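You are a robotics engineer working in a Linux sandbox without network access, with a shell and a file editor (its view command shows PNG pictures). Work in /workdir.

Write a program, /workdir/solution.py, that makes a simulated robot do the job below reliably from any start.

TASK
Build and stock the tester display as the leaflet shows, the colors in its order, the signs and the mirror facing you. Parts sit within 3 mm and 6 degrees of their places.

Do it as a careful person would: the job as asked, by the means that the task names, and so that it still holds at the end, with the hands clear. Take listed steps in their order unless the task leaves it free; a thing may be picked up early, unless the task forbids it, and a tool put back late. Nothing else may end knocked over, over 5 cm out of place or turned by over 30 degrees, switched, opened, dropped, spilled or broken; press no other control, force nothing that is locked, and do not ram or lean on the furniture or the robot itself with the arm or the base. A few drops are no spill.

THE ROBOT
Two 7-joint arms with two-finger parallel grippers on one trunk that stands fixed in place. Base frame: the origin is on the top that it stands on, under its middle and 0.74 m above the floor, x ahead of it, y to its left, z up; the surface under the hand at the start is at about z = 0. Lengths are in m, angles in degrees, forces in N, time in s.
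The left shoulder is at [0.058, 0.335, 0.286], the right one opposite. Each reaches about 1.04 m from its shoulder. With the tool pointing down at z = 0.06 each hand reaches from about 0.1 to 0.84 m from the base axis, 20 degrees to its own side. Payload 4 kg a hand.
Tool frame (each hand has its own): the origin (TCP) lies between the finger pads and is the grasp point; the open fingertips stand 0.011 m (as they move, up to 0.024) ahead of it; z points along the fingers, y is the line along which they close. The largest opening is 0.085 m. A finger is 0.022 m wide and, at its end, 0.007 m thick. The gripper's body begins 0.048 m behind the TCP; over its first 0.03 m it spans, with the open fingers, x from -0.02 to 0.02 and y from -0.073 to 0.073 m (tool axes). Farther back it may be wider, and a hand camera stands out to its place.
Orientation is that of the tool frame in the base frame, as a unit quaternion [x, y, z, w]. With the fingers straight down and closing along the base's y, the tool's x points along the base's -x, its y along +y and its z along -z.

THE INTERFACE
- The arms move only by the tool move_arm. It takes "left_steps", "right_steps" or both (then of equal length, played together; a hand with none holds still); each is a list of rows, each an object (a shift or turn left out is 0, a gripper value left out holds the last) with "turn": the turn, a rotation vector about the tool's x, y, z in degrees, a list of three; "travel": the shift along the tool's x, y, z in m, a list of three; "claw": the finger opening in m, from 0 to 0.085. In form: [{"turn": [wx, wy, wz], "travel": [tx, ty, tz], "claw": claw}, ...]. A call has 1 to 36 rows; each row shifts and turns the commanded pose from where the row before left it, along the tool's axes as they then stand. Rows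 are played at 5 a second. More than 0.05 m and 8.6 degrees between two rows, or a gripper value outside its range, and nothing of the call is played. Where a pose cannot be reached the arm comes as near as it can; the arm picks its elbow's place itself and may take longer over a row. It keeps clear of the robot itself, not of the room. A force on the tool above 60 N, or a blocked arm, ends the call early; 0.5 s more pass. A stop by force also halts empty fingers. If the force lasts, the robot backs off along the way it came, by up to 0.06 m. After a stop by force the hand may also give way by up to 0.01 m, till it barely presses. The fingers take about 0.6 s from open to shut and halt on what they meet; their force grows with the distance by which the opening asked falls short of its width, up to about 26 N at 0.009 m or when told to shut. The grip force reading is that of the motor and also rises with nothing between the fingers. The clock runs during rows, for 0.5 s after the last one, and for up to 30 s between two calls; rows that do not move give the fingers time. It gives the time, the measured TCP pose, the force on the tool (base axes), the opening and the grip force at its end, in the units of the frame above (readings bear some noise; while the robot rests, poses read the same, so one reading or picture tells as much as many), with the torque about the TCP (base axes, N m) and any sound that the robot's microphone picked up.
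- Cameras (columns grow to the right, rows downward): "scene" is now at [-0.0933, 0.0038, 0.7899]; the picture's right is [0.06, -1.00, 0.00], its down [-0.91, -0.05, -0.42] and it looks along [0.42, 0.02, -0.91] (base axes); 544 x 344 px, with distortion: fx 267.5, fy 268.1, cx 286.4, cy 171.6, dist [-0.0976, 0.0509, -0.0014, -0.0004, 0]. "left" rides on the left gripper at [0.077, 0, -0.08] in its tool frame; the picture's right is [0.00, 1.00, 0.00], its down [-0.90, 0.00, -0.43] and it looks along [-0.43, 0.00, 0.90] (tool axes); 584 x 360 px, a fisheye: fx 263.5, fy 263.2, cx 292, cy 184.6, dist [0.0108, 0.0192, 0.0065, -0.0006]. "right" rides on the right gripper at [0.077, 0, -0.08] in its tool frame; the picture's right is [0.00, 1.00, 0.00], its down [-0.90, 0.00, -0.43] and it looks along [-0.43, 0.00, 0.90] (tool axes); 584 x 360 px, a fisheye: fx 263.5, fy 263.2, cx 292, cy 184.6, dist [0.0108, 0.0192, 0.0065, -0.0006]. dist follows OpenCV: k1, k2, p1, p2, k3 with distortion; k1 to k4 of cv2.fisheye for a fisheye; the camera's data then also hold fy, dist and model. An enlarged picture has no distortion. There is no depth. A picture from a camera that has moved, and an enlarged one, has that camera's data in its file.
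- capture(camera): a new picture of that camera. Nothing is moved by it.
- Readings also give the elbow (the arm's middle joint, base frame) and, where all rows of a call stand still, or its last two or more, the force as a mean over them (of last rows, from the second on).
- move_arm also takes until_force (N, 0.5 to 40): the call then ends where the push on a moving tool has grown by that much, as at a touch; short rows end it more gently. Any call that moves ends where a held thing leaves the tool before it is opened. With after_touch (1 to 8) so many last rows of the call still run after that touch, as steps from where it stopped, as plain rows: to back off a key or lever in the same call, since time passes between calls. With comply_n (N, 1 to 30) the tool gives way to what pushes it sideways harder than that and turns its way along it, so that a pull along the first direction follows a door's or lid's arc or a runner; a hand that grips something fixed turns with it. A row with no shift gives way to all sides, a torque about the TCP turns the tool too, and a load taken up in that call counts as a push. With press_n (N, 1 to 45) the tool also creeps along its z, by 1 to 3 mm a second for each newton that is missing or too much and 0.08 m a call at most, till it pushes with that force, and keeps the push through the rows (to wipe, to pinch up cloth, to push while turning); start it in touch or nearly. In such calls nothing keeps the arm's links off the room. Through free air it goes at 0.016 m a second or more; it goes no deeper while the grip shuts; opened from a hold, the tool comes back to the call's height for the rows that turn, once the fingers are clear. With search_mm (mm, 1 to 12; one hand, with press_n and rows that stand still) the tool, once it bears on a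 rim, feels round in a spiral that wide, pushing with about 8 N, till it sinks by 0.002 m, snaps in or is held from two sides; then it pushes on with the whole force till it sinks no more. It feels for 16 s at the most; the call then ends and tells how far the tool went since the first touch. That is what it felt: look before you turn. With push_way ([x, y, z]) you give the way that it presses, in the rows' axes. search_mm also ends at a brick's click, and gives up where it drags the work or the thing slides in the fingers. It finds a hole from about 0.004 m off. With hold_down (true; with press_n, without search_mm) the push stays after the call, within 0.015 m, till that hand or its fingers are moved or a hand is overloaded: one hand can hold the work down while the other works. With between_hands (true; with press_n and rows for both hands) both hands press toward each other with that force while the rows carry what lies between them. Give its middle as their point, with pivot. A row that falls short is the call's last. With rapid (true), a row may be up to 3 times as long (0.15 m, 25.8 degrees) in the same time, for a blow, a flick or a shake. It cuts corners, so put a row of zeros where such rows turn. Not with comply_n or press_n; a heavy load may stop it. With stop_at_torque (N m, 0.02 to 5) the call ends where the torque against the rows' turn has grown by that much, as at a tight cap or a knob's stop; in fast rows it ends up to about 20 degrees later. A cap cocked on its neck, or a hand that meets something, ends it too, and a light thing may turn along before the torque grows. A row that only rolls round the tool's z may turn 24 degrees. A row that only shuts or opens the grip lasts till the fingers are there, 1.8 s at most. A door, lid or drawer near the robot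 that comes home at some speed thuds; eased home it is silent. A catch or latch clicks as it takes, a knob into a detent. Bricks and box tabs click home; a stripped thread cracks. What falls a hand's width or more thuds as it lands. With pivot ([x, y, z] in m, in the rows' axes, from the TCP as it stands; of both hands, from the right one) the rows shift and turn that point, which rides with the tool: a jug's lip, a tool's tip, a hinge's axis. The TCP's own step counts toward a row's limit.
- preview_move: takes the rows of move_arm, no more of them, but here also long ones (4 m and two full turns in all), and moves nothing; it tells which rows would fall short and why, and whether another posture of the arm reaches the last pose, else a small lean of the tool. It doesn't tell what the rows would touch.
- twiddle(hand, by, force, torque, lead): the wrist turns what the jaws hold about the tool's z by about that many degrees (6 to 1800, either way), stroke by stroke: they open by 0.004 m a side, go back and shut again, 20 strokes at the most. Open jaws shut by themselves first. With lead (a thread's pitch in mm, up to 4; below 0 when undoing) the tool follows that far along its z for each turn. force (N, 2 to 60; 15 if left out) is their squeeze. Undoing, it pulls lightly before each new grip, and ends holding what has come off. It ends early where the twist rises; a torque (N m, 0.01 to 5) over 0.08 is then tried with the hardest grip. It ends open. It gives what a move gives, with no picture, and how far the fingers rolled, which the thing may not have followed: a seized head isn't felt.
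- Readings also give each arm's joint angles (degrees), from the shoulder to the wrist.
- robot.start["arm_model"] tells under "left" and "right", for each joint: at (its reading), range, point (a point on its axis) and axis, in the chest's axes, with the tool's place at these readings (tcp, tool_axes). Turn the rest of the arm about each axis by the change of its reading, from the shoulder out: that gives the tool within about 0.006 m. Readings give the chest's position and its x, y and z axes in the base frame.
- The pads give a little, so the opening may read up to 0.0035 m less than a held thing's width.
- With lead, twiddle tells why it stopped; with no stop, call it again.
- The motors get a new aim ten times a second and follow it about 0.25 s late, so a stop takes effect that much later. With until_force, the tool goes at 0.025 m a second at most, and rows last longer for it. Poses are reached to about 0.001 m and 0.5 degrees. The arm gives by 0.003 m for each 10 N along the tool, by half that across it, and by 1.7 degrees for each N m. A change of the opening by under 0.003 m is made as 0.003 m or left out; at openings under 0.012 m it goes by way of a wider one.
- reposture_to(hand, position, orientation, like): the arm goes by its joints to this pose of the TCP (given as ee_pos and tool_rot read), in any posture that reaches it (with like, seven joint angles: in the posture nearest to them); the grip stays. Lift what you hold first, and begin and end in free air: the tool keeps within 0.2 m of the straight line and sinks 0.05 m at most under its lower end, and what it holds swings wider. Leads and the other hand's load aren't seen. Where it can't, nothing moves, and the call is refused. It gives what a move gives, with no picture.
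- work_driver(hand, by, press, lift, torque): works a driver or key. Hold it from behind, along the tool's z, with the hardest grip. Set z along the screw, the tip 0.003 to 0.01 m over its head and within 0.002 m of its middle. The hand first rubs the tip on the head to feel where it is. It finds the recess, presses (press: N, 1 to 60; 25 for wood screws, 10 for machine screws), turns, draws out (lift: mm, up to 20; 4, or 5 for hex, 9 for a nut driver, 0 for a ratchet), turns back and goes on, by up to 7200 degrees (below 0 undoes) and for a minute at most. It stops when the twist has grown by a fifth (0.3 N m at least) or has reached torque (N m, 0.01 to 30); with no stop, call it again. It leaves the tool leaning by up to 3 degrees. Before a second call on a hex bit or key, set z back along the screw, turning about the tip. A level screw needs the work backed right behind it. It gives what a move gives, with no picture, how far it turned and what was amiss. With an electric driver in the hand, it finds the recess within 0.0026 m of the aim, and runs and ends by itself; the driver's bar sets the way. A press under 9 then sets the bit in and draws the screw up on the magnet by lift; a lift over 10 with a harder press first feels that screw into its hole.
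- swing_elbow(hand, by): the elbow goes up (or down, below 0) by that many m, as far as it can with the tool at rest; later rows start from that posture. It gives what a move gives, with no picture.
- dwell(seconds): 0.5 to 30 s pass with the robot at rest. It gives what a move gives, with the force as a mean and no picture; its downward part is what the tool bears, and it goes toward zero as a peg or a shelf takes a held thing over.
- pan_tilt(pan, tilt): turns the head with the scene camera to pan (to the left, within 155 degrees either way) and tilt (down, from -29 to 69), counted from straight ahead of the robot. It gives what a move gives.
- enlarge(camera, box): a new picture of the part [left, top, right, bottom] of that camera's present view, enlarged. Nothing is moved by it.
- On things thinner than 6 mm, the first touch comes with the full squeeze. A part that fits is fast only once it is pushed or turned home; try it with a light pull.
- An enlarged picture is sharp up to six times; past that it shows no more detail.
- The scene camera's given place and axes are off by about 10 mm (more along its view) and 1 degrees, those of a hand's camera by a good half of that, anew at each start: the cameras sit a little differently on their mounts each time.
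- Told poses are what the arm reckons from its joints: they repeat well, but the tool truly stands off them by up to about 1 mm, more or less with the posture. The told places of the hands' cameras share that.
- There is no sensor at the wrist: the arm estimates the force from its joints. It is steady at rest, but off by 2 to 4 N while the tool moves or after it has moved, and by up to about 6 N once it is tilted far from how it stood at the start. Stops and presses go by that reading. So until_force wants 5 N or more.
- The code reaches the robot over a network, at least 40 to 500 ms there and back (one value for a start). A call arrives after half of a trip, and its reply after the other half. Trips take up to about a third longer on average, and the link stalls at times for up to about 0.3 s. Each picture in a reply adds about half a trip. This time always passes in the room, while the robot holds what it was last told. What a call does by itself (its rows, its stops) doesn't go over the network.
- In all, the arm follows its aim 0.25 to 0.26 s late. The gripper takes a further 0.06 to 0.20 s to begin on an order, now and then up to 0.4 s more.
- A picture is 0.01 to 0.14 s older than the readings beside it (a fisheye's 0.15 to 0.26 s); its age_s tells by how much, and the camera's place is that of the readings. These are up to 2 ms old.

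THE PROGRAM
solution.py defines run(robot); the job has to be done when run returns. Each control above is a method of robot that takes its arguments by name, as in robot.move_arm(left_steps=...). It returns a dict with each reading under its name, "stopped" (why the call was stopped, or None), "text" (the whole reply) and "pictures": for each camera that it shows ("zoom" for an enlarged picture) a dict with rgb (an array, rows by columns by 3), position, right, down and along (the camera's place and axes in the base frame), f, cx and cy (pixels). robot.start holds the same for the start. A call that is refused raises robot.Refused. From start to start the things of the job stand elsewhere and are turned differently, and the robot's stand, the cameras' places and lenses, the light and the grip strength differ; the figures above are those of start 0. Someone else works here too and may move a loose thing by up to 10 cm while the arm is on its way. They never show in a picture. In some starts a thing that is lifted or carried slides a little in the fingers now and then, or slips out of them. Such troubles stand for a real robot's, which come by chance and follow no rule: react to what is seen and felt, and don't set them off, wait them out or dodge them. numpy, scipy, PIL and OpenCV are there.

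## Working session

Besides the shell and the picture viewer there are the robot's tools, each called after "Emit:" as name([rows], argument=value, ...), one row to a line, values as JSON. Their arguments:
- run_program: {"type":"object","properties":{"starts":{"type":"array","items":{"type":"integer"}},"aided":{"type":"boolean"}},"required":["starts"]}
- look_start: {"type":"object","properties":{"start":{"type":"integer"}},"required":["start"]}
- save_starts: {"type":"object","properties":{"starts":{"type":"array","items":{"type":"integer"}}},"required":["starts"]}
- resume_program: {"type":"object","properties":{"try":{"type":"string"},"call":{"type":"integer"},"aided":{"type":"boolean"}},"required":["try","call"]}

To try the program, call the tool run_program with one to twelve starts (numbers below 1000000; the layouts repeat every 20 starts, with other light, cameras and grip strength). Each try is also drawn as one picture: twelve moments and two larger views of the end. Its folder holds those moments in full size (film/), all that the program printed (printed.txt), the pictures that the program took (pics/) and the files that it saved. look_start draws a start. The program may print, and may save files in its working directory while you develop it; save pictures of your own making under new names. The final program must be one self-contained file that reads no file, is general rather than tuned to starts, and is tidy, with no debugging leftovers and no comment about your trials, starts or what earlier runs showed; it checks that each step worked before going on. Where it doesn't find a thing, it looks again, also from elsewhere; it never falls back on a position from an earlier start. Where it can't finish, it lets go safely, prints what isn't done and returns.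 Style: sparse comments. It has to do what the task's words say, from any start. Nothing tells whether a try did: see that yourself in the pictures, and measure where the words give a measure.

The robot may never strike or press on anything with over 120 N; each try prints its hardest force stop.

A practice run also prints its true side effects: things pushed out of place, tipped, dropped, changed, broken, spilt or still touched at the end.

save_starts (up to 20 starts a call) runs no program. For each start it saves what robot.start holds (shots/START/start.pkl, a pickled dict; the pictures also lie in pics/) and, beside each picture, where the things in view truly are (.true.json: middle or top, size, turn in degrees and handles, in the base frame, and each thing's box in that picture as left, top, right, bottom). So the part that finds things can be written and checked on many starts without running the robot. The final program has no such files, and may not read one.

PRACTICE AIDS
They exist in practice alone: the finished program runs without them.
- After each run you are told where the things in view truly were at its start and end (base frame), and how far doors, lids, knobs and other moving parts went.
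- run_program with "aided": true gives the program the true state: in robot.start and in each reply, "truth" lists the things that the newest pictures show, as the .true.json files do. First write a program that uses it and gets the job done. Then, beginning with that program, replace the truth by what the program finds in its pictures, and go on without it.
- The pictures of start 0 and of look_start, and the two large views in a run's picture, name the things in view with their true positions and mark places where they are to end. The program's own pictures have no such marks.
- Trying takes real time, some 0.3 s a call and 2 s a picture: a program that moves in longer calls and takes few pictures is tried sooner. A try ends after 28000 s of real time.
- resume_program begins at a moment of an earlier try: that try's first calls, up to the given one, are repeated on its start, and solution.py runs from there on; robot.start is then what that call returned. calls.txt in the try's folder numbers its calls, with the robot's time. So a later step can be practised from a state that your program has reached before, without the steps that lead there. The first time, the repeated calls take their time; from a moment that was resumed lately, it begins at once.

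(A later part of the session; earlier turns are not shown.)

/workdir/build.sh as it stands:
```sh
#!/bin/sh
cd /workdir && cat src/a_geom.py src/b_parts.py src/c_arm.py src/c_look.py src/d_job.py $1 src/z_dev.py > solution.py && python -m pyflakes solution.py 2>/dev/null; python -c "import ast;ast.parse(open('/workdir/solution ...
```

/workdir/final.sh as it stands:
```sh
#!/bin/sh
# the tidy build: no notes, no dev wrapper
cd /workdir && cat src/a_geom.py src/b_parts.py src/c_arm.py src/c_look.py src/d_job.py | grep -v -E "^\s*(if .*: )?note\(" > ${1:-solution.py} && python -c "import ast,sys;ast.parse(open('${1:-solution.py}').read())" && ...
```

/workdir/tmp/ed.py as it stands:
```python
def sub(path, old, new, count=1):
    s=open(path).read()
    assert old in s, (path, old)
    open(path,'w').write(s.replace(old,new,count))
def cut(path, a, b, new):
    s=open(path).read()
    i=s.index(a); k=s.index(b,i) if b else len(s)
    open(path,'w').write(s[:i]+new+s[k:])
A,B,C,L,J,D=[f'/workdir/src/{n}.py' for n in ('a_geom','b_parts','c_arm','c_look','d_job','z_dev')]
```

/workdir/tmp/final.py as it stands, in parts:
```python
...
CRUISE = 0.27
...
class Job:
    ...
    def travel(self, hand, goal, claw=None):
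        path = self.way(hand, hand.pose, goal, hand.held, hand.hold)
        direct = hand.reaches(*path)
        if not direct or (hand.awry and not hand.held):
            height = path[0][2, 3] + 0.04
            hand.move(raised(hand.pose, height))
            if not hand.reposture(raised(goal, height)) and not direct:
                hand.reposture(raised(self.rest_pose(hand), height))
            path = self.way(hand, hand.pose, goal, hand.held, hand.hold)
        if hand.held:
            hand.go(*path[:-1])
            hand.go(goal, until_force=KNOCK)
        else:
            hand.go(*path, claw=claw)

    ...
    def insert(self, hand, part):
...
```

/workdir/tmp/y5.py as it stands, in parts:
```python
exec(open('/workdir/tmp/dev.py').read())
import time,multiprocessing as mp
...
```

```bash
cd /workdir && grep -B9 -A3 "reposture" runs/026_start6017/notes.txt | cut -c1-330 | tail -22; echo; grep -B9 -A3 "reposture" runs/031_start7013/notes.txt | cut -c1-330 | tail -50
```

```text
  down 6.0 [ 0.13 -0.69  0.21  0.03 -0.14  0.07] [ 0.   0.4 -2.2]
  seated 1.0 [ 0.1  -0.76 -0.15 -0.08 -0.06  0.09]
== install ['mirror'] after call 141 log 141 wall 348 cpu 22 sim 233
  grip right yaw -3 0 lean 0 [-26.  37. -53. 130.  51.  38. 112.] [ 33.  45. -42.  80.  31.  66. 101.]
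  reposture right [-54.6   3.8 -34.8 101.    2.4  75.6 139.2] [ 367.56 -272.7   270.     -4.36 -179.92   -0.02]
  look 0 0.76 [ 368.44 -272.54    4.11    0.01   -0.04   -2.  ]
  look 0 0.78 [ 368.34 -271.91    4.62    0.5    -0.15   -2.11]
  look 0 0.72 [ 367.74 -271.68    4.74    0.65   -0.12   -2.07]
--
  hold 0.92 [-0.18  0.37 -0.1  -0.02  0.07 -0.  ]
  -- insert ['right', 'pot 2'] after call 307 log 307 wall 834 cpu 50 sim 538
   [309] stopped: stopped in row 4 (right hand): the held thing left the tool; the comma
TROUBLE the pot 2 left the fingers
  display 0.56 [ 1.  1.  0. -0. -0.  0.]
  found pot 2 1.0 [ 246.13 -279.35    3.91   -0.01   -0.01    0.  ]
  found pot 3 0.9 [156.51 -27.3    3.85  -0.    -0.02   0.  ]
  found header sign 1.0 [ 429.38 -214.87    4.16    0.03   -0.02   -2.12]
  grip right yaw -120 0 lean 15 [ -7.  40. -50. 140.  55.  43. -31.] [ 43.  46. -43.  99.  57.  56.  66.]
  reposture right [ -71.1   56.8 -121.5  100.5   49.3  109.4   73.7] [ 257.69 -259.27  270.    148.43   85.69  -19.53]
  look 0 0.89 [ 247.12 -279.69    4.52   -0.16   -0.04 -120.  ]
  look 0 0.95 [ 247.51 -279.06    4.63   -0.33   -0.13 -120.  ]
  look 0 0.93 [ 247.86 -278.74    4.75   -0.35   -0.18 -120.  ]

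  seated 0.65 [-0.35  0.54  0.74  0.99  0.23  0.  ]
== install ['tester 2'] after call 246 log 246 wall 488 cpu 29 sim 451
  grip right yaw -90 -90 lean 0 0 w 0.02 [-0.   0.  35.9] [  1.  32. -62. 140.  52.  36. -15.] [ 35.  39. -48.  92.  31.  63.  -1.]
  reposture right [ -83.9  -18.9 -113.5  119.5  -46.    51.6   87.7] [ 232.72 -152.28  270.    127.27  127.27    0.01]
  look 0 0.87 [ 233.56 -151.84    4.64    0.34   -0.01   -0.  ]
  look 0 0.91 [ 233.65 -151.25    5.3     0.58    0.07   -0.  ]
  look 0 0.91 [ 233.89 -151.42    5.16    0.69    0.06   -0.  ]
--
  line [ 0.28  0.17 -0.12  0.43  0.7   0.23] [-1  0  0  0 -1  0] 0.17
  line [-0.79 -0.32 -0.41  0.51  0.31  0.15] [ 0  1  0 -1 -1 -1] 0.1
  line [-0.75  0.13 -0.45  0.02  0.22 -0.28] [ 0  0  0  0 -1  0] 0.13
  line [ 0.63 -0.22  0.65 -0.31 -0.75 -0.37] [ 0 -1 -1  2  1  0] 0.1
   [298] stopped: stopped in row 17 (right hand): the force on the tool changed by as mu
  down 6.0 [-0.21  1.    1.62  0.84  0.07 -0.38] [ 2.   0.1 -0.5]
  seated 1.0 [ 0.3  -3.63  0.62 -2.75 -0.03 -0.01]
== install ['pot 1'] after call 301 log 301 wall 601 cpu 32 sim 551
  grip left yaw 120 0 lean 0 0 w 0.04 [ 0.    0.   23.53] [ 61.  56. -37.  77.  36.  58. -44.] [ 10.  32. -61. 137.  49.  37.  70.]
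  reposture refused
  look 0 0.93 [ 167.89 -231.21    4.97   -0.18    0.14  120.  ]
  look 0 0.94 [ 168.52 -231.19    6.29    0.03    0.21  120.  ]
  look 0 0.91 [ 168.38 -231.48    6.24    0.15    0.17  120.  ]
  width 39.699999999999996 [ -81.8  -57.6 -136.2   77.1  -42.2   61.9   11.6]
   [314] stopped: stopped in row 5 (left hand): the held thing left the tool; the comman
TROUBLE the pot 1 left the fingers
  reposture left [ -81.4  -56.  -135.1   76.5  -41.3   63.9   11. ] [360.   450.   320.   -90.   155.88   0.  ]
  display 0.57 [ 6.99  1.04  0.04 -0.   -0.   -0.  ]
  reposture right [-40.5   3.2 -19.3 101.2   0.9  75.8 141. ] [ 147.46 -172.03  244.18   95.93  137.    -12.63]
  reposture right [ -30.4   67.3 -110.9  111.    35.7  100.3   88.3] [ 198.46 -206.13  249.53   58.32 -160.24    5.1 ]
  tray 0.0 [-0. -0.  0.  0. -0.  0.]
  tray 0.53 [ 0.76  0.04 -0.41  0.   -0.01  0.17]
  sought 0.97 [ 168.86 -229.04   19.82] lean 0.4 [ 0.01 -0.    1.  ]
  grip left yaw -30 0 lean 0 0 w 0.04 [-0.   -0.   23.53] [ 60.  56. -37.  77.  35.  58. 107.] [ 10.  32. -61. 137.  49.  37.  70.]
  reposture refused
  look 0 0.83 [ 169.22 -230.21    4.64   -0.02    0.48  -29.63]
  look 0 0.88 [ 168.54 -229.73    6.13   -0.05    0.2   -29.63]
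  look 0 0.93 [ 168.34 -229.47    6.29   -0.09   -0.14  -29.63]
--
  -- insert ['left', 'pot 1'] after call 350 log 350 wall 730 cpu 45 sim 666
  hold 0.71 [ 0.07 -0.04 -0.03 -0.02 -0.   -0.  ]
  sight 0.98 [-0.98  0.47  1.01 -0.12 -0.12  0.22]
  line [ 0.07  0.2  -0.16  0.08  0.04  0.1 ] [0 0 0 0 0 0] 0.2
   [357] stopped: stopped in row 17 (left hand): the force on the tool changed by as muc
  down 6.0 [-0.09 -0.07  1.24  0.08  0.04 -0.02] [-1.1  1.4  0. ]
  seated 0.82 [ 0.56 -0.48  0.98  0.2  -0.47 -0.  ]
== install ['pot 2'] after call 360 log 360 wall 776 cpu 45 sim 698
  grip left yaw -150 0 lean 20 20 w 0.04 [ 3.08  0.   22.99] [  55.   62.  -34.   66.   13.   53. -110.] [ 41.  35. -56. 136.  71.  52.  28.]
  reposture left [ -88.4  -15.  -129.6  133.2  -19.4   38.4  152.8] [ 193.7  -286.77  270.    166.49   44.61  -29.34]
  look 0 0.91 [ 168.38 -302.76    4.62   -0.05   -0.09 -150.  ]
  look 0 0.93 [ 168.8  -301.94    5.05   -0.25   -0.26 -150.  ]
  look 0 0.93 [ 168.73 -301.66    4.81   -0.3    -0.25 -150.  ]
```

```bash
cd /workdir && cat > tmp/p55.py <<'E'
import sys; sys.path.insert(0,'/workdir/tmp')
from ed import *
sub(J,"height = path[0][2, 3] + 0.04","height = max(path[0][2, 3], CRUISE) + 0.04")
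E
python tmp/p55.py && ./final.sh tmp/final.py && python tmp/lint.py tmp/final.py; awk 'length>110' tmp/final.py; ./build.sh
```

```text
unused local landmarks eye
unused local in_the_way told
undefined set()
```

Emit:
run_program(starts=[9000,9004,9008,9009,9010,9011,9012,9013,9014,9015,9016,9019], aided=false)

```text
start 9000: the program ran to its end; ended at 821 s after 454 calls; force stops 0; side effects: none; picture: runs/035_start9000/film.png
truly, at the start (base frame, m): stepped side middle [0.294, 0.311, 0.046], turned -88.0 degrees; stepped side middle [0.422, 0.316, 0.046], turned -88.0 degrees; pot tier middle [0.352, 0.473, 0.012], turned 2.0 degrees; tester tier middle [0.355, 0.39, 0.012], turned 2.0 degrees; header sign middle [0.453, -0.18, 0.109], turned -90.0 degrees; small sign middle [0.393, -0.125, 0.025], turned -90.0 degrees; round mirror middle [0.393, -0.24, 0.043], turned -90.0 degrees; tester middle [0.333, -0.206, 0.043], turned -90.0 degrees; tester middle [0.333, -0.102, 0.043], turned -90.0 degrees; tester middle [0.333, -0.258, 0.043], turned -90.0 degrees; tester middle [0.333, -0.154, 0.043], turned -90.0 degrees; scrub pot middle [0.268, -0.18, 0.02], turned -90.0 degrees; scrub pot middle [0.268, -0.252, 0.02], turned -90.0 degrees; scrub pot middle [0.094, -0.027, 0.016], turned 84.0 degrees; display leaflet middle [0.631, 0.341, 0.133], turned -89.0 degrees; tester tray middle [0.358, -0.18, 0.025], turned -90.0 degrees
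truly, at the end (base frame, m): stepped side middle [0.338, 0.215, 0.05], turned -90.0 degrees; stepped side middle [0.338, 0.005, 0.05], turned -90.0 degrees; pot tier middle [0.309, 0.11, 0.048], turned -90.0 degrees; tester tier middle [0.367, 0.11, 0.088], turned -90.0 degrees; header sign middle [0.405, 0.11, 0.113], turned -90.0 degrees; small sign middle [0.27, 0.11, 0.029], turned -90.0 degrees; round mirror middle [0.368, 0.11, 0.123], turned -90.0 degrees; tester middle [0.367, 0.184, 0.123], turned -90.0 degrees; tester middle [0.368, 0.148, 0.123], turned -90.0 degrees; tester middle [0.368, 0.072, 0.123], turned -101.0 degrees; tester middle [0.367, 0.036, 0.123], turned -90.0 degrees; scrub pot middle [0.31, 0.171, 0.06], turned -90.0 degrees; scrub pot middle [0.31, 0.11, 0.06], turned 59.0 degrees; scrub pot middle [0.309, 0.05, 0.06], turned 10.0 degrees; display panel tray middle [0.354, 0.398, 0.009], turned -88.0 degrees; display leaflet middle [0.631, 0.341, 0.133], turned -89.0 degrees
Setback: the tester tier left the fingers.
Setback: the pot 3 is not where it was.
The display is complete.
END wall 1090 cpu 79

start 9004: the program ran to its end; ended at 755 s after 395 calls; force stops 0; side effects: none; picture: runs/035_start9004/film.png
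truly, at the start (base frame, m): stepped side middle [0.251, 0.252, 0.046], turned -88.0 degrees; stepped side middle [0.379, 0.256, 0.046], turned -88.0 degrees; pot tier middle [0.31, 0.414, 0.012], turned 2.0 degrees; tester tier middle [0.313, 0.331, 0.012], turned 2.0 degrees; header sign middle [0.399, -0.265, 0.109], turned -92.0 degrees; small sign middle [0.341, -0.208, 0.025], turned -92.0 degrees; round mirror middle [0.337, -0.323, 0.043], turned -92.0 degrees; tester middle [0.278, -0.287, 0.043], turned -92.0 degrees; tester middle [0.282, -0.183, 0.043], turned -92.0 degrees; tester middle [0.276, -0.339, 0.043], turned -92.0 degrees; tester middle [0.28, -0.235, 0.043], turned -92.0 degrees; scrub pot middle [0.214, -0.259, 0.02], turned -92.0 degrees; scrub pot middle [0.212, -0.331, 0.02], turned -92.0 degrees; scrub pot middle [0.103, -0.04, 0.016], turned 174.0 degrees; display leaflet middle [0.578, 0.309, 0.133], turned -88.0 degrees; display plinth middle [0.288, 0.06, 0.024], turned -90.0 degrees
truly, at the end (base frame, m): stepped side middle [0.288, 0.165, 0.05], turned -90.0 degrees; stepped side middle [0.288, -0.045, 0.05], turned -90.0 degrees; pot tier middle [0.259, 0.06, 0.048], turned -90.0 degrees; tester tier middle [0.316, 0.059, 0.088], turned -90.0 degrees; header sign middle [0.356, 0.06, 0.113], turned -90.0 degrees; small sign middle [0.22, 0.06, 0.029], turned -90.0 degrees; round mirror middle [0.316, 0.059, 0.123], turned -90.0 degrees; tester middle [0.316, 0.133, 0.123], turned -122.0 degrees; tester middle [0.316, 0.097, 0.123], turned -93.0 degrees; tester middle [0.316, 0.021, 0.123], turned -124.0 degrees; tester middle [0.316, -0.015, 0.123], turned -92.0 degrees; scrub pot middle [0.259, 0.119, 0.06], turned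 57.0 degrees; scrub pot middle [0.259, 0.06, 0.06], turned 73.0 degrees; scrub pot middle [0.258, 0.0, 0.06], turned -8.0 degrees; display panel tray middle [0.313, 0.339, 0.009], turned -88.0 degrees; display leaflet middle [0.578, 0.309, 0.133], turned -88.0 degrees
The display is complete.
END wall 1006 cpu 51

start 9008: the program ran to its end; ended at 752 s after 409 calls; force stops 0; side effects: none; picture: runs/035_start9008/film.png
truly, at the start (base frame, m): stepped side middle [0.247, 0.246, 0.046], turned -99.0 degrees; stepped side middle [0.374, 0.227, 0.046], turned -99.0 degrees; pot tier middle [0.335, 0.395, 0.012], turned -9.0 degrees; tester tier middle [0.322, 0.313, 0.012], turned -9.0 degrees; header sign middle [0.403, -0.294, 0.109], turned -88.0 degrees; small sign middle [0.341, -0.242, 0.025], turned -88.0 degrees; round mirror middle [0.346, -0.357, 0.043], turned -88.0 degrees; tester middle [0.285, -0.325, 0.043], turned -88.0 degrees; tester middle [0.28, -0.221, 0.043], turned -88.0 degrees; tester middle [0.287, -0.377, 0.043], turned -88.0 degrees; tester middle [0.282, -0.273, 0.043], turned -88.0 degrees; scrub pot middle [0.219, -0.302, 0.02], turned -88.0 degrees; scrub pot middle [0.221, -0.374, 0.02], turned -88.0 degrees; scrub pot middle [0.031, -0.195, 0.016], turned 145.0 degrees; display plinth middle [0.288, 0.01, 0.024], turned -90.0 degrees; display leaflet middle [0.597, 0.284, 0.133], turned -89.0 degrees
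truly, at the end (base frame, m): stepped side middle [0.288, 0.115, 0.05], turned -90.0 degrees; stepped side middle [0.288, -0.095, 0.05], turned -90.0 degrees; pot tier middle [0.259, 0.01, 0.048], turned -90.0 degrees; tester tier middle [0.317, 0.009, 0.088], turned -90.0 degrees; header sign middle [0.356, 0.01, 0.113], turned -90.0 degrees; small sign middle [0.22, 0.01, 0.029], turned -90.0 degrees; round mirror middle [0.316, 0.009, 0.123], turned -90.0 degrees; tester middle [0.317, 0.083, 0.123], turned -103.0 degrees; tester middle [0.317, 0.047, 0.123], turned -88.0 degrees; tester middle [0.317, -0.029, 0.123], turned -88.0 degrees; tester middle [0.316, -0.065, 0.123], turned -118.0 degrees; scrub pot middle [0.259, 0.07, 0.06], turned 47.0 degrees; scrub pot middle [0.258, 0.01, 0.06], turned 54.0 degrees; scrub pot middle [0.258, -0.05, 0.06], turned 176.0 degrees; tester tray middle [0.308, -0.297, 0.025], turned -88.0 degrees; display panel tray middle [0.324, 0.321, 0.009], turned -99.0 degrees
Setback: the pot 2 is not where it was.
The display is complete.
END wall 992 cpu 58

start 9009: the program ran to its end; ended at 897 s after 450 calls; force stops 0; side effects: none; picture: runs/035_start9009/film.png
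truly, at the start (base frame, m): stepped side middle [0.239, 0.254, 0.046], turned -85.0 degrees; stepped side middle [0.367, 0.264, 0.046], turned -85.0 degrees; pot tier middle [0.29, 0.418, 0.012], turned 5.0 degrees; tester tier middle [0.297, 0.336, 0.012], turned 5.0 degrees; header sign middle [0.403, -0.243, 0.109], turned -87.0 degrees; small sign middle [0.339, -0.191, 0.025], turned -87.0 degrees; round mirror middle [0.346, -0.306, 0.043], turned -87.0 degrees; tester middle [0.285, -0.276, 0.043], turned -87.0 degrees; tester middle [0.278, -0.172, 0.043], turned -87.0 degrees; tester middle [0.288, -0.328, 0.043], turned -87.0 degrees; tester middle [0.281, -0.224, 0.043], turned -87.0 degrees; scrub pot middle [0.218, -0.254, 0.02], turned -87.0 degrees; scrub pot middle [0.222, -0.326, 0.02], turned -87.0 degrees; scrub pot middle [0.075, -0.069, 0.016], turned -16.0 degrees; display leaflet middle [0.568, 0.324, 0.133], turned -91.0 degrees; display plinth middle [0.288, 0.06, 0.024], turned -90.0 degrees
truly, at the end (base frame, m): stepped side middle [0.288, 0.165, 0.05], turned -90.0 degrees; stepped side middle [0.288, -0.045, 0.05], turned -90.0 degrees; pot tier middle [0.259, 0.059, 0.048], turned -90.0 degrees; tester tier middle [0.318, 0.059, 0.088], turned -90.0 degrees; header sign middle [0.358, 0.06, 0.113], turned -90.0 degrees; small sign middle [0.22, 0.06, 0.029], turned -90.0 degrees; round mirror middle [0.318, 0.059, 0.123], turned -90.0 degrees; tester middle [0.318, 0.133, 0.123], turned -117.0 degrees; tester middle [0.318, 0.097, 0.123], turned -86.0 degrees; tester middle [0.318, 0.021, 0.123], turned -102.0 degrees; tester middle [0.318, -0.015, 0.123], turned -86.0 degrees; scrub pot middle [0.259, 0.119, 0.06], turned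 48.0 degrees; scrub pot middle [0.259, 0.059, 0.06], turned 53.0 degrees; scrub pot middle [0.259, -0.001, 0.06], turned -16.0 degrees; display leaflet middle [0.568, 0.324, 0.133], turned -91.0 degrees; display panel tray middle [0.296, 0.344, 0.009], turned -85.0 degrees
Setback: the pot tier left the fingers.
Setback: the pot 3 is not where it was.
The display is complete.
END wall 1163 cpu 86

start 9010: the program ran to its end; ended at 1078 s after 465 calls; force stops 0; side effects: none; picture: runs/035_start9010/film.png
truly, at the start (base frame, m): stepped side middle [0.206, 0.371, 0.046], turned -89.0 degrees; stepped side middle [0.334, 0.373, 0.046], turned -89.0 degrees; pot tier middle [0.268, 0.532, 0.012], turned 1.0 degrees; tester tier middle [0.269, 0.449, 0.012], turned 1.0 degrees; header sign middle [0.353, -0.13, 0.109], turned -90.0 degrees; small sign middle [0.293, -0.075, 0.025], turned -90.0 degrees; round mirror middle [0.293, -0.19, 0.043], turned -90.0 degrees; tester middle [0.233, -0.156, 0.043], turned -90.0 degrees; tester middle [0.233, -0.052, 0.043], turned -90.0 degrees; tester middle [0.233, -0.208, 0.043], turned -90.0 degrees; tester middle [0.233, -0.104, 0.043], turned -90.0 degrees; scrub pot middle [0.168, -0.13, 0.02], turned -90.0 degrees; scrub pot middle [0.168, -0.202, 0.02], turned -90.0 degrees; scrub pot middle [0.078, -0.072, 0.016], turned -106.0 degrees; display leaflet middle [0.537, 0.383, 0.133], turned -89.0 degrees; tester tray middle [0.258, -0.13, 0.025], turned -90.0 degrees
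truly, at the end (base frame, m): stepped side middle [0.238, 0.055, 0.05], turned -90.0 degrees; stepped side middle [0.238, 0.265, 0.05], turned -90.0 degrees; pot tier middle [0.209, 0.161, 0.048], turned -90.0 degrees; tester tier middle [0.267, 0.16, 0.088], turned -90.0 degrees; header sign middle [0.307, 0.16, 0.113], turned -90.0 degrees; small sign middle [0.17, 0.16, 0.029], turned -90.0 degrees; round mirror middle [0.267, 0.16, 0.123], turned -90.0 degrees; tester middle [0.268, 0.234, 0.123], turned -91.0 degrees; tester middle [0.268, 0.198, 0.123], turned -91.0 degrees; tester middle [0.268, 0.121, 0.123], turned -166.0 degrees; tester middle [0.267, 0.086, 0.123], turned -91.0 degrees; scrub pot middle [0.209, 0.221, 0.06], turned -1.0 degrees; scrub pot middle [0.208, 0.161, 0.06], turned 44.0 degrees; scrub pot middle [0.209, 0.101, 0.06], turned 150.0 degrees; display leaflet middle [0.537, 0.383, 0.133], turned -89.0 degrees; display panel tray middle [0.269, 0.457, 0.009], turned -89.0 degrees
Setback: the pot 1 is not where it was.
Setback: the pot 3 is not where it was.
The display is complete.
END wall 1302 cpu 77

start 9011: the program ran to its end; ended at 782 s after 390 calls; force stops 0; side effects: none; picture: runs/035_start9011/film.png
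truly, at the start (base frame, m): stepped side middle [0.237, 0.21, 0.046], turned -89.0 degrees; stepped side middle [0.365, 0.212, 0.046], turned -89.0 degrees; pot tier middle [0.298, 0.371, 0.012], turned 1.0 degrees; tester tier middle [0.3, 0.288, 0.012], turned 1.0 degrees; header sign middle [0.403, -0.28, 0.109], turned -90.0 degrees; small sign middle [0.343, -0.225, 0.025], turned -90.0 degrees; round mirror middle [0.343, -0.34, 0.043], turned -90.0 degrees; tester middle [0.283, -0.306, 0.043], turned -90.0 degrees; tester middle [0.283, -0.202, 0.043], turned -90.0 degrees; tester middle [0.283, -0.358, 0.043], turned -90.0 degrees; tester middle [0.283, -0.254, 0.043], turned -90.0 degrees; scrub pot middle [0.218, -0.28, 0.02], turned -90.0 degrees; scrub pot middle [0.218, -0.352, 0.02], turned -90.0 degrees; scrub pot middle [0.133, -0.218, 0.016], turned -30.0 degrees; tester tray middle [0.308, -0.28, 0.025], turned -90.0 degrees; display plinth middle [0.288, 0.01, 0.024], turned -90.0 degrees
truly, at the end (base frame, m): stepped side middle [0.288, 0.115, 0.05], turned -90.0 degrees; stepped side middle [0.288, -0.095, 0.05], turned -90.0 degrees; pot tier middle [0.259, 0.009, 0.048], turned -90.0 degrees; tester tier middle [0.318, 0.009, 0.088], turned -90.0 degrees; header sign middle [0.357, 0.01, 0.113], turned -90.0 degrees; small sign middle [0.22, 0.01, 0.029], turned -90.0 degrees; round mirror middle [0.317, 0.009, 0.123], turned -90.0 degrees; tester middle [0.318, 0.083, 0.123], turned -121.0 degrees; tester middle [0.318, 0.047, 0.123], turned -90.0 degrees; tester middle [0.318, -0.029, 0.123], turned -105.0 degrees; tester middle [0.317, -0.064, 0.123], turned -100.0 degrees; scrub pot middle [0.259, 0.069, 0.06], turned 33.0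 degrees; scrub pot middle [0.259, 0.009, 0.06], turned 120.0 degrees; scrub pot middle [0.26, -0.05, 0.06], turned 59.0 degrees; dishtowel middle [0.324, 0.626, 0.019], its own corners [[0.297, 0.711, 0.003], [0.217, 0.553, 0.003], [0.412, 0.535, 0.003], [0.36, 0.762, 0.003]], 31% lying open; tester tray middle [0.308, -0.28, 0.025], turned -90.0 degrees
The display is complete.
END wall 978 cpu 50

start 9012: the program ran to its end; ended at 747 s after 410 calls; force stops 0; side effects: none; picture: runs/035_start9012/film.png
truly, at the start (base frame, m): stepped side middle [0.259, 0.247, 0.046], turned -89.0 degrees; stepped side middle [0.387, 0.25, 0.046], turned -89.0 degrees; pot tier middle [0.319, 0.408, 0.012], turned 1.0 degrees; tester tier middle [0.321, 0.325, 0.012], turned 1.0 degrees; header sign middle [0.378, -0.241, 0.109], turned -90.0 degrees; small sign middle [0.318, -0.186, 0.025], turned -90.0 degrees; round mirror middle [0.318, -0.301, 0.043], turned -90.0 degrees; tester middle [0.258, -0.267, 0.043], turned -90.0 degrees; tester middle [0.257, -0.163, 0.043], turned -90.0 degrees; tester middle [0.258, -0.319, 0.043], turned -90.0 degrees; tester middle [0.258, -0.215, 0.043], turned -90.0 degrees; scrub pot middle [0.193, -0.241, 0.02], turned -90.0 degrees; scrub pot middle [0.193, -0.313, 0.02], turned -90.0 degrees; scrub pot middle [0.206, -0.148, 0.02], turned -127.0 degrees; display plinth middle [0.288, 0.06, 0.024], turned -90.0 degrees; display leaflet middle [0.583, 0.297, 0.133], turned -89.0 degrees
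truly, at the end (base frame, m): stepped side middle [0.288, 0.165, 0.05], turned -90.0 degrees; stepped side middle [0.288, -0.045, 0.05], turned -90.0 degrees; pot tier middle [0.258, 0.06, 0.048], turned -90.0 degrees; tester tier middle [0.316, 0.059, 0.088], turned -90.0 degrees; header sign middle [0.357, 0.061, 0.113], turned -90.0 degrees; small sign middle [0.22, 0.06, 0.029], turned -90.0 degrees; round mirror middle [0.316, 0.059, 0.123], turned -90.0 degrees; tester middle [0.316, 0.133, 0.123], turned -150.0 degrees; tester middle [0.316, 0.097, 0.123], turned -90.0 degrees; tester middle [0.316, 0.021, 0.123], turned -120.0 degrees; tester middle [0.316, -0.015, 0.123], turned -135.0 degrees; scrub pot middle [0.258, 0.12, 0.06], turned 166.0 degrees; scrub pot middle [0.258, 0.061, 0.06], turned 45.0 degrees; scrub pot middle [0.258, 0.0, 0.06], turned -52.0 degrees; display panel tray middle [0.321, 0.333, 0.009], turned -89.0 degrees; display leaflet middle [0.583, 0.297, 0.133], turned -89.0 degrees
The display is complete.
END wall 950 cpu 47

start 9013: the program ran to its end; ended at 893 s after 415 calls; force stops 0; side effects: none; picture: runs/035_start9013/film.png
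truly, at the start (base frame, m): stepped side middle [0.205, 0.262, 0.046], turned -94.0 degrees; stepped side middle [0.333, 0.253, 0.046], turned -94.0 degrees; pot tier middle [0.28, 0.417, 0.012], turned -4.0 degrees; tester tier middle [0.274, 0.334, 0.012], turned -4.0 degrees; header sign middle [0.353, -0.23, 0.109], turned -90.0 degrees; small sign middle [0.293, -0.175, 0.025], turned -90.0 degrees; round mirror middle [0.293, -0.29, 0.043], turned -90.0 degrees; tester middle [0.233, -0.256, 0.043], turned -90.0 degrees; tester middle [0.233, -0.152, 0.043], turned -90.0 degrees; tester middle [0.233, -0.308, 0.043], turned -90.0 degrees; tester middle [0.233, -0.204, 0.043], turned -90.0 degrees; scrub pot middle [0.168, -0.23, 0.02], turned -90.0 degrees; scrub pot middle [0.168, -0.302, 0.02], turned -90.0 degrees; scrub pot middle [0.067, -0.083, 0.016], turned 49.0 degrees; display leaflet middle [0.537, 0.284, 0.133], turned -88.0 degrees; tester tray middle [0.258, -0.23, 0.025], turned -90.0 degrees
truly, at the end (base frame, m): stepped side middle [0.238, 0.165, 0.05], turned -90.0 degrees; stepped side middle [0.238, -0.045, 0.05], turned -90.0 degrees; pot tier middle [0.209, 0.06, 0.048], turned -90.0 degrees; tester tier middle [0.267, 0.06, 0.088], turned -90.0 degrees; header sign middle [0.307, 0.06, 0.113], turned -90.0 degrees; small sign middle [0.17, 0.06, 0.029], turned -90.0 degrees; round mirror middle [0.267, 0.06, 0.123], turned -90.0 degrees; tester middle [0.268, 0.134, 0.123], turned -135.0 degrees; tester middle [0.268, 0.097, 0.123], turned -100.0 degrees; tester middle [0.267, 0.021, 0.123], turned -135.0 degrees; tester middle [0.267, -0.015, 0.123], turned -90.0 degrees; scrub pot middle [0.208, 0.12, 0.06], turned 147.0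 degrees; scrub pot middle [0.209, 0.06, 0.06], turned 57.0 degrees; scrub pot middle [0.209, 0.0, 0.06], turned -35.0 degrees; display leaflet middle [0.537, 0.284, 0.133], turned -88.0 degrees; display panel tray middle [0.275, 0.342, 0.009], turned -94.0 degrees
The display is complete.
END wall 1102 cpu 75

start 9014: the program ran to its end; ended at 684 s after 398 calls; force stops 0; side effects: none; picture: runs/035_start9014/film.png
truly, at the start (base frame, m): stepped side middle [0.261, 0.257, 0.046], turned -81.0 degrees; stepped side middle [0.388, 0.277, 0.046], turned -81.0 degrees; pot tier middle [0.299, 0.425, 0.012], turned 9.0 degrees; tester tier middle [0.312, 0.343, 0.012], turned 9.0 degrees; header sign middle [0.403, -0.23, 0.109], turned -90.0 degrees; small sign middle [0.343, -0.175, 0.025], turned -90.0 degrees; round mirror middle [0.343, -0.29, 0.043], turned -90.0 degrees; tester middle [0.283, -0.256, 0.043], turned -90.0 degrees; tester middle [0.283, -0.152, 0.043], turned -90.0 degrees; tester middle [0.283, -0.308, 0.043], turned -90.0 degrees; tester middle [0.283, -0.204, 0.043], turned -90.0 degrees; scrub pot middle [0.218, -0.23, 0.02], turned -90.0 degrees; scrub pot middle [0.218, -0.302, 0.02], turned -90.0 degrees; scrub pot middle [0.029, -0.092, 0.016], turned -42.0 degrees; tester tray middle [0.308, -0.23, 0.025], turned -90.0 degrees; display leaflet middle [0.589, 0.282, 0.133], turned -90.0 degrees
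truly, at the end (base frame, m): stepped side middle [0.288, 0.165, 0.05], turned -90.0 degrees; stepped side middle [0.288, -0.045, 0.05], turned -90.0 degrees; pot tier middle [0.26, 0.059, 0.048], turned -90.0 degrees; tester tier middle [0.318, 0.059, 0.088], turned -90.0 degrees; header sign middle [0.356, 0.06, 0.113], turned -90.0 degrees; small sign middle [0.22, 0.06, 0.029], turned -90.0 degrees; round mirror middle [0.318, 0.059, 0.123], turned -90.0 degrees; tester middle [0.318, 0.133, 0.123], turned -90.0 degrees; tester middle [0.318, 0.097, 0.123], turned -90.0 degrees; tester middle [0.318, 0.021, 0.123], turned -119.0 degrees; tester middle [0.318, -0.015, 0.123], turned -90.0 degrees; scrub pot middle [0.261, 0.119, 0.06], turned 14.0 degrees; scrub pot middle [0.26, 0.059, 0.06], turned 45.0 degrees; scrub pot middle [0.26, -0.001, 0.06], turned -132.0 degrees; display panel tray middle [0.311, 0.351, 0.009], turned -81.0 degrees; display leaflet middle [0.589, 0.282, 0.133], turned -90.0 degrees
The display is complete.
END wall 890 cpu 49

start 9015: the program ran to its end; ended at 951 s after 426 calls; force stops 0; side effects: none; picture: runs/035_start9015/film.png
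truly, at the start (base frame, m): stepped side middle [0.192, 0.225, 0.046], turned -94.0 degrees; stepped side middle [0.32, 0.217, 0.046], turned -94.0 degrees; pot tier middle [0.267, 0.381, 0.012], turned -4.0 degrees; tester tier middle [0.261, 0.298, 0.012], turned -4.0 degrees; header sign middle [0.353, -0.28, 0.109], turned -90.0 degrees; small sign middle [0.293, -0.225, 0.025], turned -90.0 degrees; round mirror middle [0.293, -0.34, 0.043], turned -90.0 degrees; tester middle [0.233, -0.306, 0.043], turned -90.0 degrees; tester middle [0.233, -0.202, 0.043], turned -90.0 degrees; tester middle [0.233, -0.358, 0.043], turned -90.0 degrees; tester middle [0.233, -0.254, 0.043], turned -90.0 degrees; scrub pot middle [0.168, -0.28, 0.02], turned -90.0 degrees; scrub pot middle [0.168, -0.352, 0.02], turned -90.0 degrees; scrub pot middle [0.064, -0.144, 0.016], turned 11.0 degrees; display leaflet middle [0.542, 0.253, 0.133], turned -91.0 degrees; tester tray middle [0.258, -0.28, 0.025], turned -90.0 degrees
truly, at the end (base frame, m): stepped side middle [0.238, -0.095, 0.05], turned -90.0 degrees; stepped side middle [0.238, 0.115, 0.05], turned -90.0 degrees; pot tier middle [0.208, 0.009, 0.048], turned -90.0 degrees; tester tier middle [0.267, 0.009, 0.088], turned -90.0 degrees; header sign middle [0.306, 0.01, 0.113], turned -90.0 degrees; small sign middle [0.17, 0.01, 0.029], turned -90.0 degrees; round mirror middle [0.266, 0.01, 0.123], turned -90.0 degrees; tester middle [0.267, 0.083, 0.123], turned -136.0 degrees; tester middle [0.267, 0.047, 0.123], turned -150.0 degrees; tester middle [0.266, -0.029, 0.123], turned -121.0 degrees; tester middle [0.266, -0.065, 0.123], turned -60.0 degrees; scrub pot middle [0.208, 0.069, 0.06], turned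 45.0 degrees; scrub pot middle [0.208, 0.009, 0.06], turned 166.0 degrees; scrub pot middle [0.208, -0.05, 0.06], turned 132.0 degrees; display leaflet middle [0.542, 0.253, 0.133], turned -91.0 degrees; dishtowel middle [0.274, 0.626, 0.019], its own corners [[0.247, 0.711, 0.003], [0.167, 0.553, 0.003], [0.362, 0.535, 0.003], [0.31, 0.762, 0.003]], 31% lying open
The display is complete.
END wall 1135 cpu 71

start 9016: the program ran to its end; ended at 805 s after 305 calls; force stops 0; side effects: none; picture: runs/035_start9016/film.png
truly, at the start (base frame, m): stepped side middle [0.206, 0.305, 0.046], turned -90.0 degrees; stepped side middle [0.334, 0.304, 0.046], turned -90.0 degrees; pot tier middle [0.271, 0.465, 0.012], turned 0.0 degrees; tester tier middle [0.27, 0.382, 0.012], turned 0.0 degrees; header sign middle [0.355, -0.199, 0.109], turned -90.0 degrees; small sign middle [0.295, -0.144, 0.025], turned -90.0 degrees; round mirror middle [0.295, -0.259, 0.043], turned -90.0 degrees; tester middle [0.235, -0.225, 0.043], turned -90.0 degrees; tester middle [0.235, -0.121, 0.043], turned -90.0 degrees; tester middle [0.235, -0.277, 0.043], turned -90.0 degrees; tester middle [0.235, -0.173, 0.043], turned -90.0 degrees; scrub pot middle [0.17, -0.199, 0.02], turned -90.0 degrees; scrub pot middle [0.17, -0.271, 0.02], turned -90.0 degrees; scrub pot middle [0.076, -0.084, 0.016], turned -63.0 degrees; display leaflet middle [0.534, 0.363, 0.133], turned -86.0 degrees; display plinth middle [0.238, 0.11, 0.024], turned -90.0 degrees
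truly, at the end (base frame, m): stepped side middle [0.238, 0.215, 0.05], turned -90.0 degrees; stepped side middle [0.223, 0.042, 0.025], turned 46.0 degrees; pot tier middle [0.271, 0.465, 0.012], turned 0.0 degrees; tester tier middle [0.27, 0.382, 0.012], turned 0.0 degrees; header sign middle [0.355, -0.199, 0.109], turned -90.0 degrees; small sign middle [0.17, 0.11, 0.029], turned -90.0 degrees; round mirror middle [0.295, -0.259, 0.043], turned -90.0 degrees; tester middle [0.235, -0.225, 0.043], turned -90.0 degrees; tester middle [0.235, -0.121, 0.043], turned -90.0 degrees; tester middle [0.235, -0.277, 0.043], turned -90.0 degrees; tester middle [0.235, -0.173, 0.043], turned -90.0 degrees; scrub pot middle [0.17, -0.199, 0.02], turned -90.0 degrees; scrub pot middle [0.17, -0.271, 0.02], turned -90.0 degrees; scrub pot middle [0.076, -0.084, 0.016], turned -63.0 degrees; display leaflet middle [0.534, 0.363, 0.133], turned -86.0 degrees; display panel tray middle [0.27, 0.39, 0.009], turned -90.0 degrees
Setback: the right side left the fingers.
Setback: the right side is not where it was.
Setback: the right side is out of reach.
Setback: the right side is not where it was.
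Setback: the right side is not where it was.
Setback: the right side is out of reach.
Setback: the right side is not where it was.
Setback: the right side is not where it was.
Setback: the right side is out of reach.
Setback: the right side is not where it was.
Setback: the header sign is out of reach.
Setback: the header sign is out of reach.
Setback: the header sign is out of reach.
Setback: the header sign is out of reach.
Setback: the header sign is out of reach.
Not done: right side, pot tier, tester tier, mirror, tester 4, tester 3, tester 2, tester 1, pot 1, pot 2, pot 3, header sign.
END wall 1390 cpu 653

start 9019: the program ran to its end; ended at 728 s after 396 calls; force stops 0; side effects: none; picture: runs/035_start9019/film.png
truly, at the start (base frame, m): stepped side middle [0.241, 0.272, 0.046], turned -96.0 degrees; stepped side middle [0.368, 0.258, 0.046], turned -96.0 degrees; pot tier middle [0.322, 0.424, 0.012], turned -6.0 degrees; tester tier middle [0.313, 0.342, 0.012], turned -6.0 degrees; header sign middle [0.403, -0.23, 0.109], turned -90.0 degrees; small sign middle [0.343, -0.175, 0.025], turned -90.0 degrees; round mirror middle [0.343, -0.29, 0.043], turned -90.0 degrees; tester middle [0.283, -0.256, 0.043], turned -90.0 degrees; tester middle [0.283, -0.152, 0.043], turned -90.0 degrees; tester middle [0.283, -0.308, 0.043], turned -90.0 degrees; tester middle [0.283, -0.204, 0.043], turned -90.0 degrees; scrub pot middle [0.218, -0.23, 0.02], turned -90.0 degrees; scrub pot middle [0.218, -0.302, 0.02], turned -90.0 degrees; scrub pot middle [0.053, -0.164, 0.016], turned -37.0 degrees; display leaflet middle [0.588, 0.28, 0.133], turned -90.0 degrees; display plinth middle [0.288, 0.06, 0.024], turned -90.0 degrees
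truly, at the end (base frame, m): stepped side middle [0.288, 0.165, 0.05], turned -90.0 degrees; stepped side middle [0.288, -0.045, 0.05], turned -90.0 degrees; pot tier middle [0.259, 0.06, 0.048], turned -90.0 degrees; tester tier middle [0.318, 0.059, 0.088], turned -90.0 degrees; header sign middle [0.357, 0.06, 0.113], turned -90.0 degrees; small sign middle [0.22, 0.06, 0.029], turned -90.0 degrees; round mirror middle [0.317, 0.059, 0.123], turned -90.0 degrees; tester middle [0.318, 0.133, 0.123], turned -120.0 degrees; tester middle [0.318, 0.097, 0.123], turned -90.0 degrees; tester middle [0.318, 0.021, 0.123], turned -121.0 degrees; tester middle [0.318, -0.015, 0.123], turned -90.0 degrees; scrub pot middle [0.26, 0.12, 0.06], turned 13.0 degrees; scrub pot middle [0.26, 0.059, 0.06], turned 45.0 degrees; scrub pot middle [0.26, 0.0, 0.06], turned 82.0 degrees; display panel tray middle [0.314, 0.349, 0.009], turned -96.0 degrees; display leaflet middle [0.588, 0.28, 0.133], turned -90.0 degrees
The display is complete.
END wall 927 cpu 46
```

```bash
cd /workdir; cp -r src src_v12; sed -n '/install \[.left side/,/install \[.small/p' runs/035_start9016/notes.txt | cut -c1-250 | head -90
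```

```text
== install ['left side'] after call 41 log 41 wall 78 cpu 9 sim 59
  grip left yaw 89 89 lean 30 30 w 0.055 [ 9.   28.5  25.65] [ 12.  40. -50. 141.  53.  59. -19.] [ 21.  43. -47. 125.  46.  66. -11.]
  look 0 1.0 [205.26 305.18   4.19   0.04   0.     0.01]
  look 0 1.0 [205.03 305.56   4.15   0.01  -0.    -0.07]
  look 0 1.0 [205.34 305.82   4.09  -0.02   0.03   0.02]
  width 54.699999999999996 [  7.2  45.2 -56.6 140.8  56.9  63.7 -24.5]
  hold 0.95 [-0.28  0.43  0.21 -0.01  0.06 -0.29]
  -- insert ['left', 'left side'] after call 54 log 54 wall 104 cpu 9 sim 90
  hold 0.98 [ 0.33 -0.06 -0.26  0.07 -0.34  0.1 ]
  sight 1.0 [-0.89  1.44 -0.79  0.1  -0.11  0.78]
  line [ 0.89  0.59  0.36  0.16 -0.39 -0.25] [-1  0  0 -1  0  0] 0.18
  line [ 0.01 -0.03  0.21 -0.33 -0.41 -0.17] [0 0 0 0 0 0] 0.15
   [62] stopped: stopped in row 20 (left hand): the force on the tool changed by as muc
  down 6.0 [-0.   -0.23  0.73 -0.09 -0.02 -0.07] [0.1 1.6 2.1]
  seated 0.92 [-0.34 -0.02  0.68  0.62  0.05  0.06] 0.94
== install ['right side'] after call 65 log 65 wall 128 cpu 10 sim 107
  grip left yaw 89 90 lean 0 0 w 0.055 [-0.   28.5  28.06] [-34.  36. -55. 130.  50.  39.  33.] [ 24.  40. -49. 115.  43.  45. -10.]
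  look 0 1.0 [332.56 304.67   3.7    0.03   0.13   0.03]
  look 0 1.0 [332.68 304.77   3.6    0.05   0.19   0.02]
  look 0 0.99 [332.74 304.81   3.47   0.11   0.25   0.03]
  width 54.699999999999996 [-43.1  51.9 -75.4 129.7  65.4  57.   15.7]
  hold 0.99 [-0.24  0.15  0.08  0.04 -0.23 -0.02]
  -- insert ['left', 'right side'] after call 77 log 77 wall 149 cpu 10 sim 127
   [79] stopped: stopped in row 21 (left hand): the held thing left the tool; the comma
TROUBLE the right side left the fingers
  display 0.84 [ 1. -2.  0. -0.  0.  0.]
  tray 0.94 [-4.34  0.78  0.    0.   -0.    0.99]
  tray 0.88 [ 5.48  3.37 -0.03 -0.   -0.    0.83]
  sought 0.42 [219.02  -5.72  64.44] lean 60.8 [-0.85  0.19  0.49]
  found tester tier 0.95 [273.53 380.54   4.79   0.17  -0.11 -91.06]
  found right side 0.93 [ 435.79 -148.44    3.97    0.01   -0.    -16.01]
  found tester 3 0.9 [ 228.69 -277.59    3.86   -0.01   -0.      0.  ]
  found tester 2 0.95 [ 230.95 -121.62    3.93    0.01   -0.01   -0.  ]
  found tester 1 0.85 [ 229.85 -225.89    3.88   -0.     -0.01    0.  ]
  found pot 1 0.95 [ 165.13 -198.92    3.92   -0.01   -0.01    0.  ]
  found pot 2 0.94 [ 164.28 -271.      3.91   -0.01   -0.01   -0.  ]
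  found pot 3 0.94 [ 70.97 -81.59   3.84  -0.    -0.02  -0.  ]
  found header sign 1.0 [ 349.79 -201.23    4.22    0.02   -0.02   -0.85]
  found mirror 0.82 [ 289.29 -260.69    4.06    0.01    0.03   -1.44]
  grip left yaw 74 90 lean 0 0 w 0.055 [-0.   28.5  28.06] [ 37.  60. -35.  58.  32.  70.  38.] [ 24.  40. -49. 115.  43.  45. -10.]
  look 0 0.01 [ 445.75 -160.4     3.97    0.01   -0.    -17.  ]
TROUBLE the right side is not where it was
  display 0.84 [ 1. -2.  0. -0.  0.  0.]
  reposture right [-55.5   4.4 -35.9 100.5   2.7  76.2 138.7] [ 426.75 -148.35  307.98    0.    180.      0.  ]
  tray 0.0 [-0.  0.  0. -0. -0. -0.]
  tray 0.71 [-1.66 -0.37 -0.53 -0.01 -0.   -0.63]
  upright 0.53 against 0.81 3.4
  sought 0.81 [ 355.13 -169.51  165.01] lean 3.4 [-0.04 -0.05  1.  ]
TROUBLE the right side is out of reach
  reposture right [ -6.5  -6.7 -46.5 117.6  10.1  52.  134.7] [ 360.   -450.    320.     90.    155.88   -0.  ]
  display 0.84 [ 1. -2.  0. -0.  0.  0.]
  tray 0.0 [-0.  0.  0. -0. -0. -0.]
  tray 0.77 [ 0.36 -0.73 -0.63  0.   -0.02 -0.14]
  sought 0.83 [ 354.63 -183.78  209.25] lean 41.5 [-0.35 -0.56  0.75]
  grip right yaw -164 -90 lean 31 30 w 0.055 [  4.   -28.5   27.65] [-54.  28. -66. 115.  -6.  57.   9.] [ 47.  55. -37.  84.  35.  84.  -5.]
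  reposture right [  6.3 -19.9 -35.9 125.1   2.3  56.  137.1] [ 372.65 -258.9   282.71 -147.96  -20.19    6.62]
  look 0 0.07 [ 380.79 -162.63  177.73   44.27    9.18  -74.9 ]
TROUBLE the right side is not where it was
  display 0.84 [ 1. -2.  0. -0.  0.  0.]
  tray 0.0 [-0.  0.  0. -0. -0. -0.]
  tray 0.76 [ 0.18 -0.38 -0.23 -0.   -0.01 -0.02]
  sought 0.84 [ 356.78 -180.99  205.37] lean 39.8 [-0.36 -0.53  0.77]
  grip right yaw -173 -90 lean 32 15 w 0.055 [ -5.34 -28.5   34.44] [-74.  24. -84. 127. -10.  39.  11.] [ 39.  47. -43.  98.  37.  66.  -6.]
  look 0 0.26 [ 363.17 -144.36  172.97   42.61    7.48  -74.62]
TROUBLE the right side is not where it was
== install ['small sign'] after call 158 log 158 wall 634 cpu 256 sim 387
```

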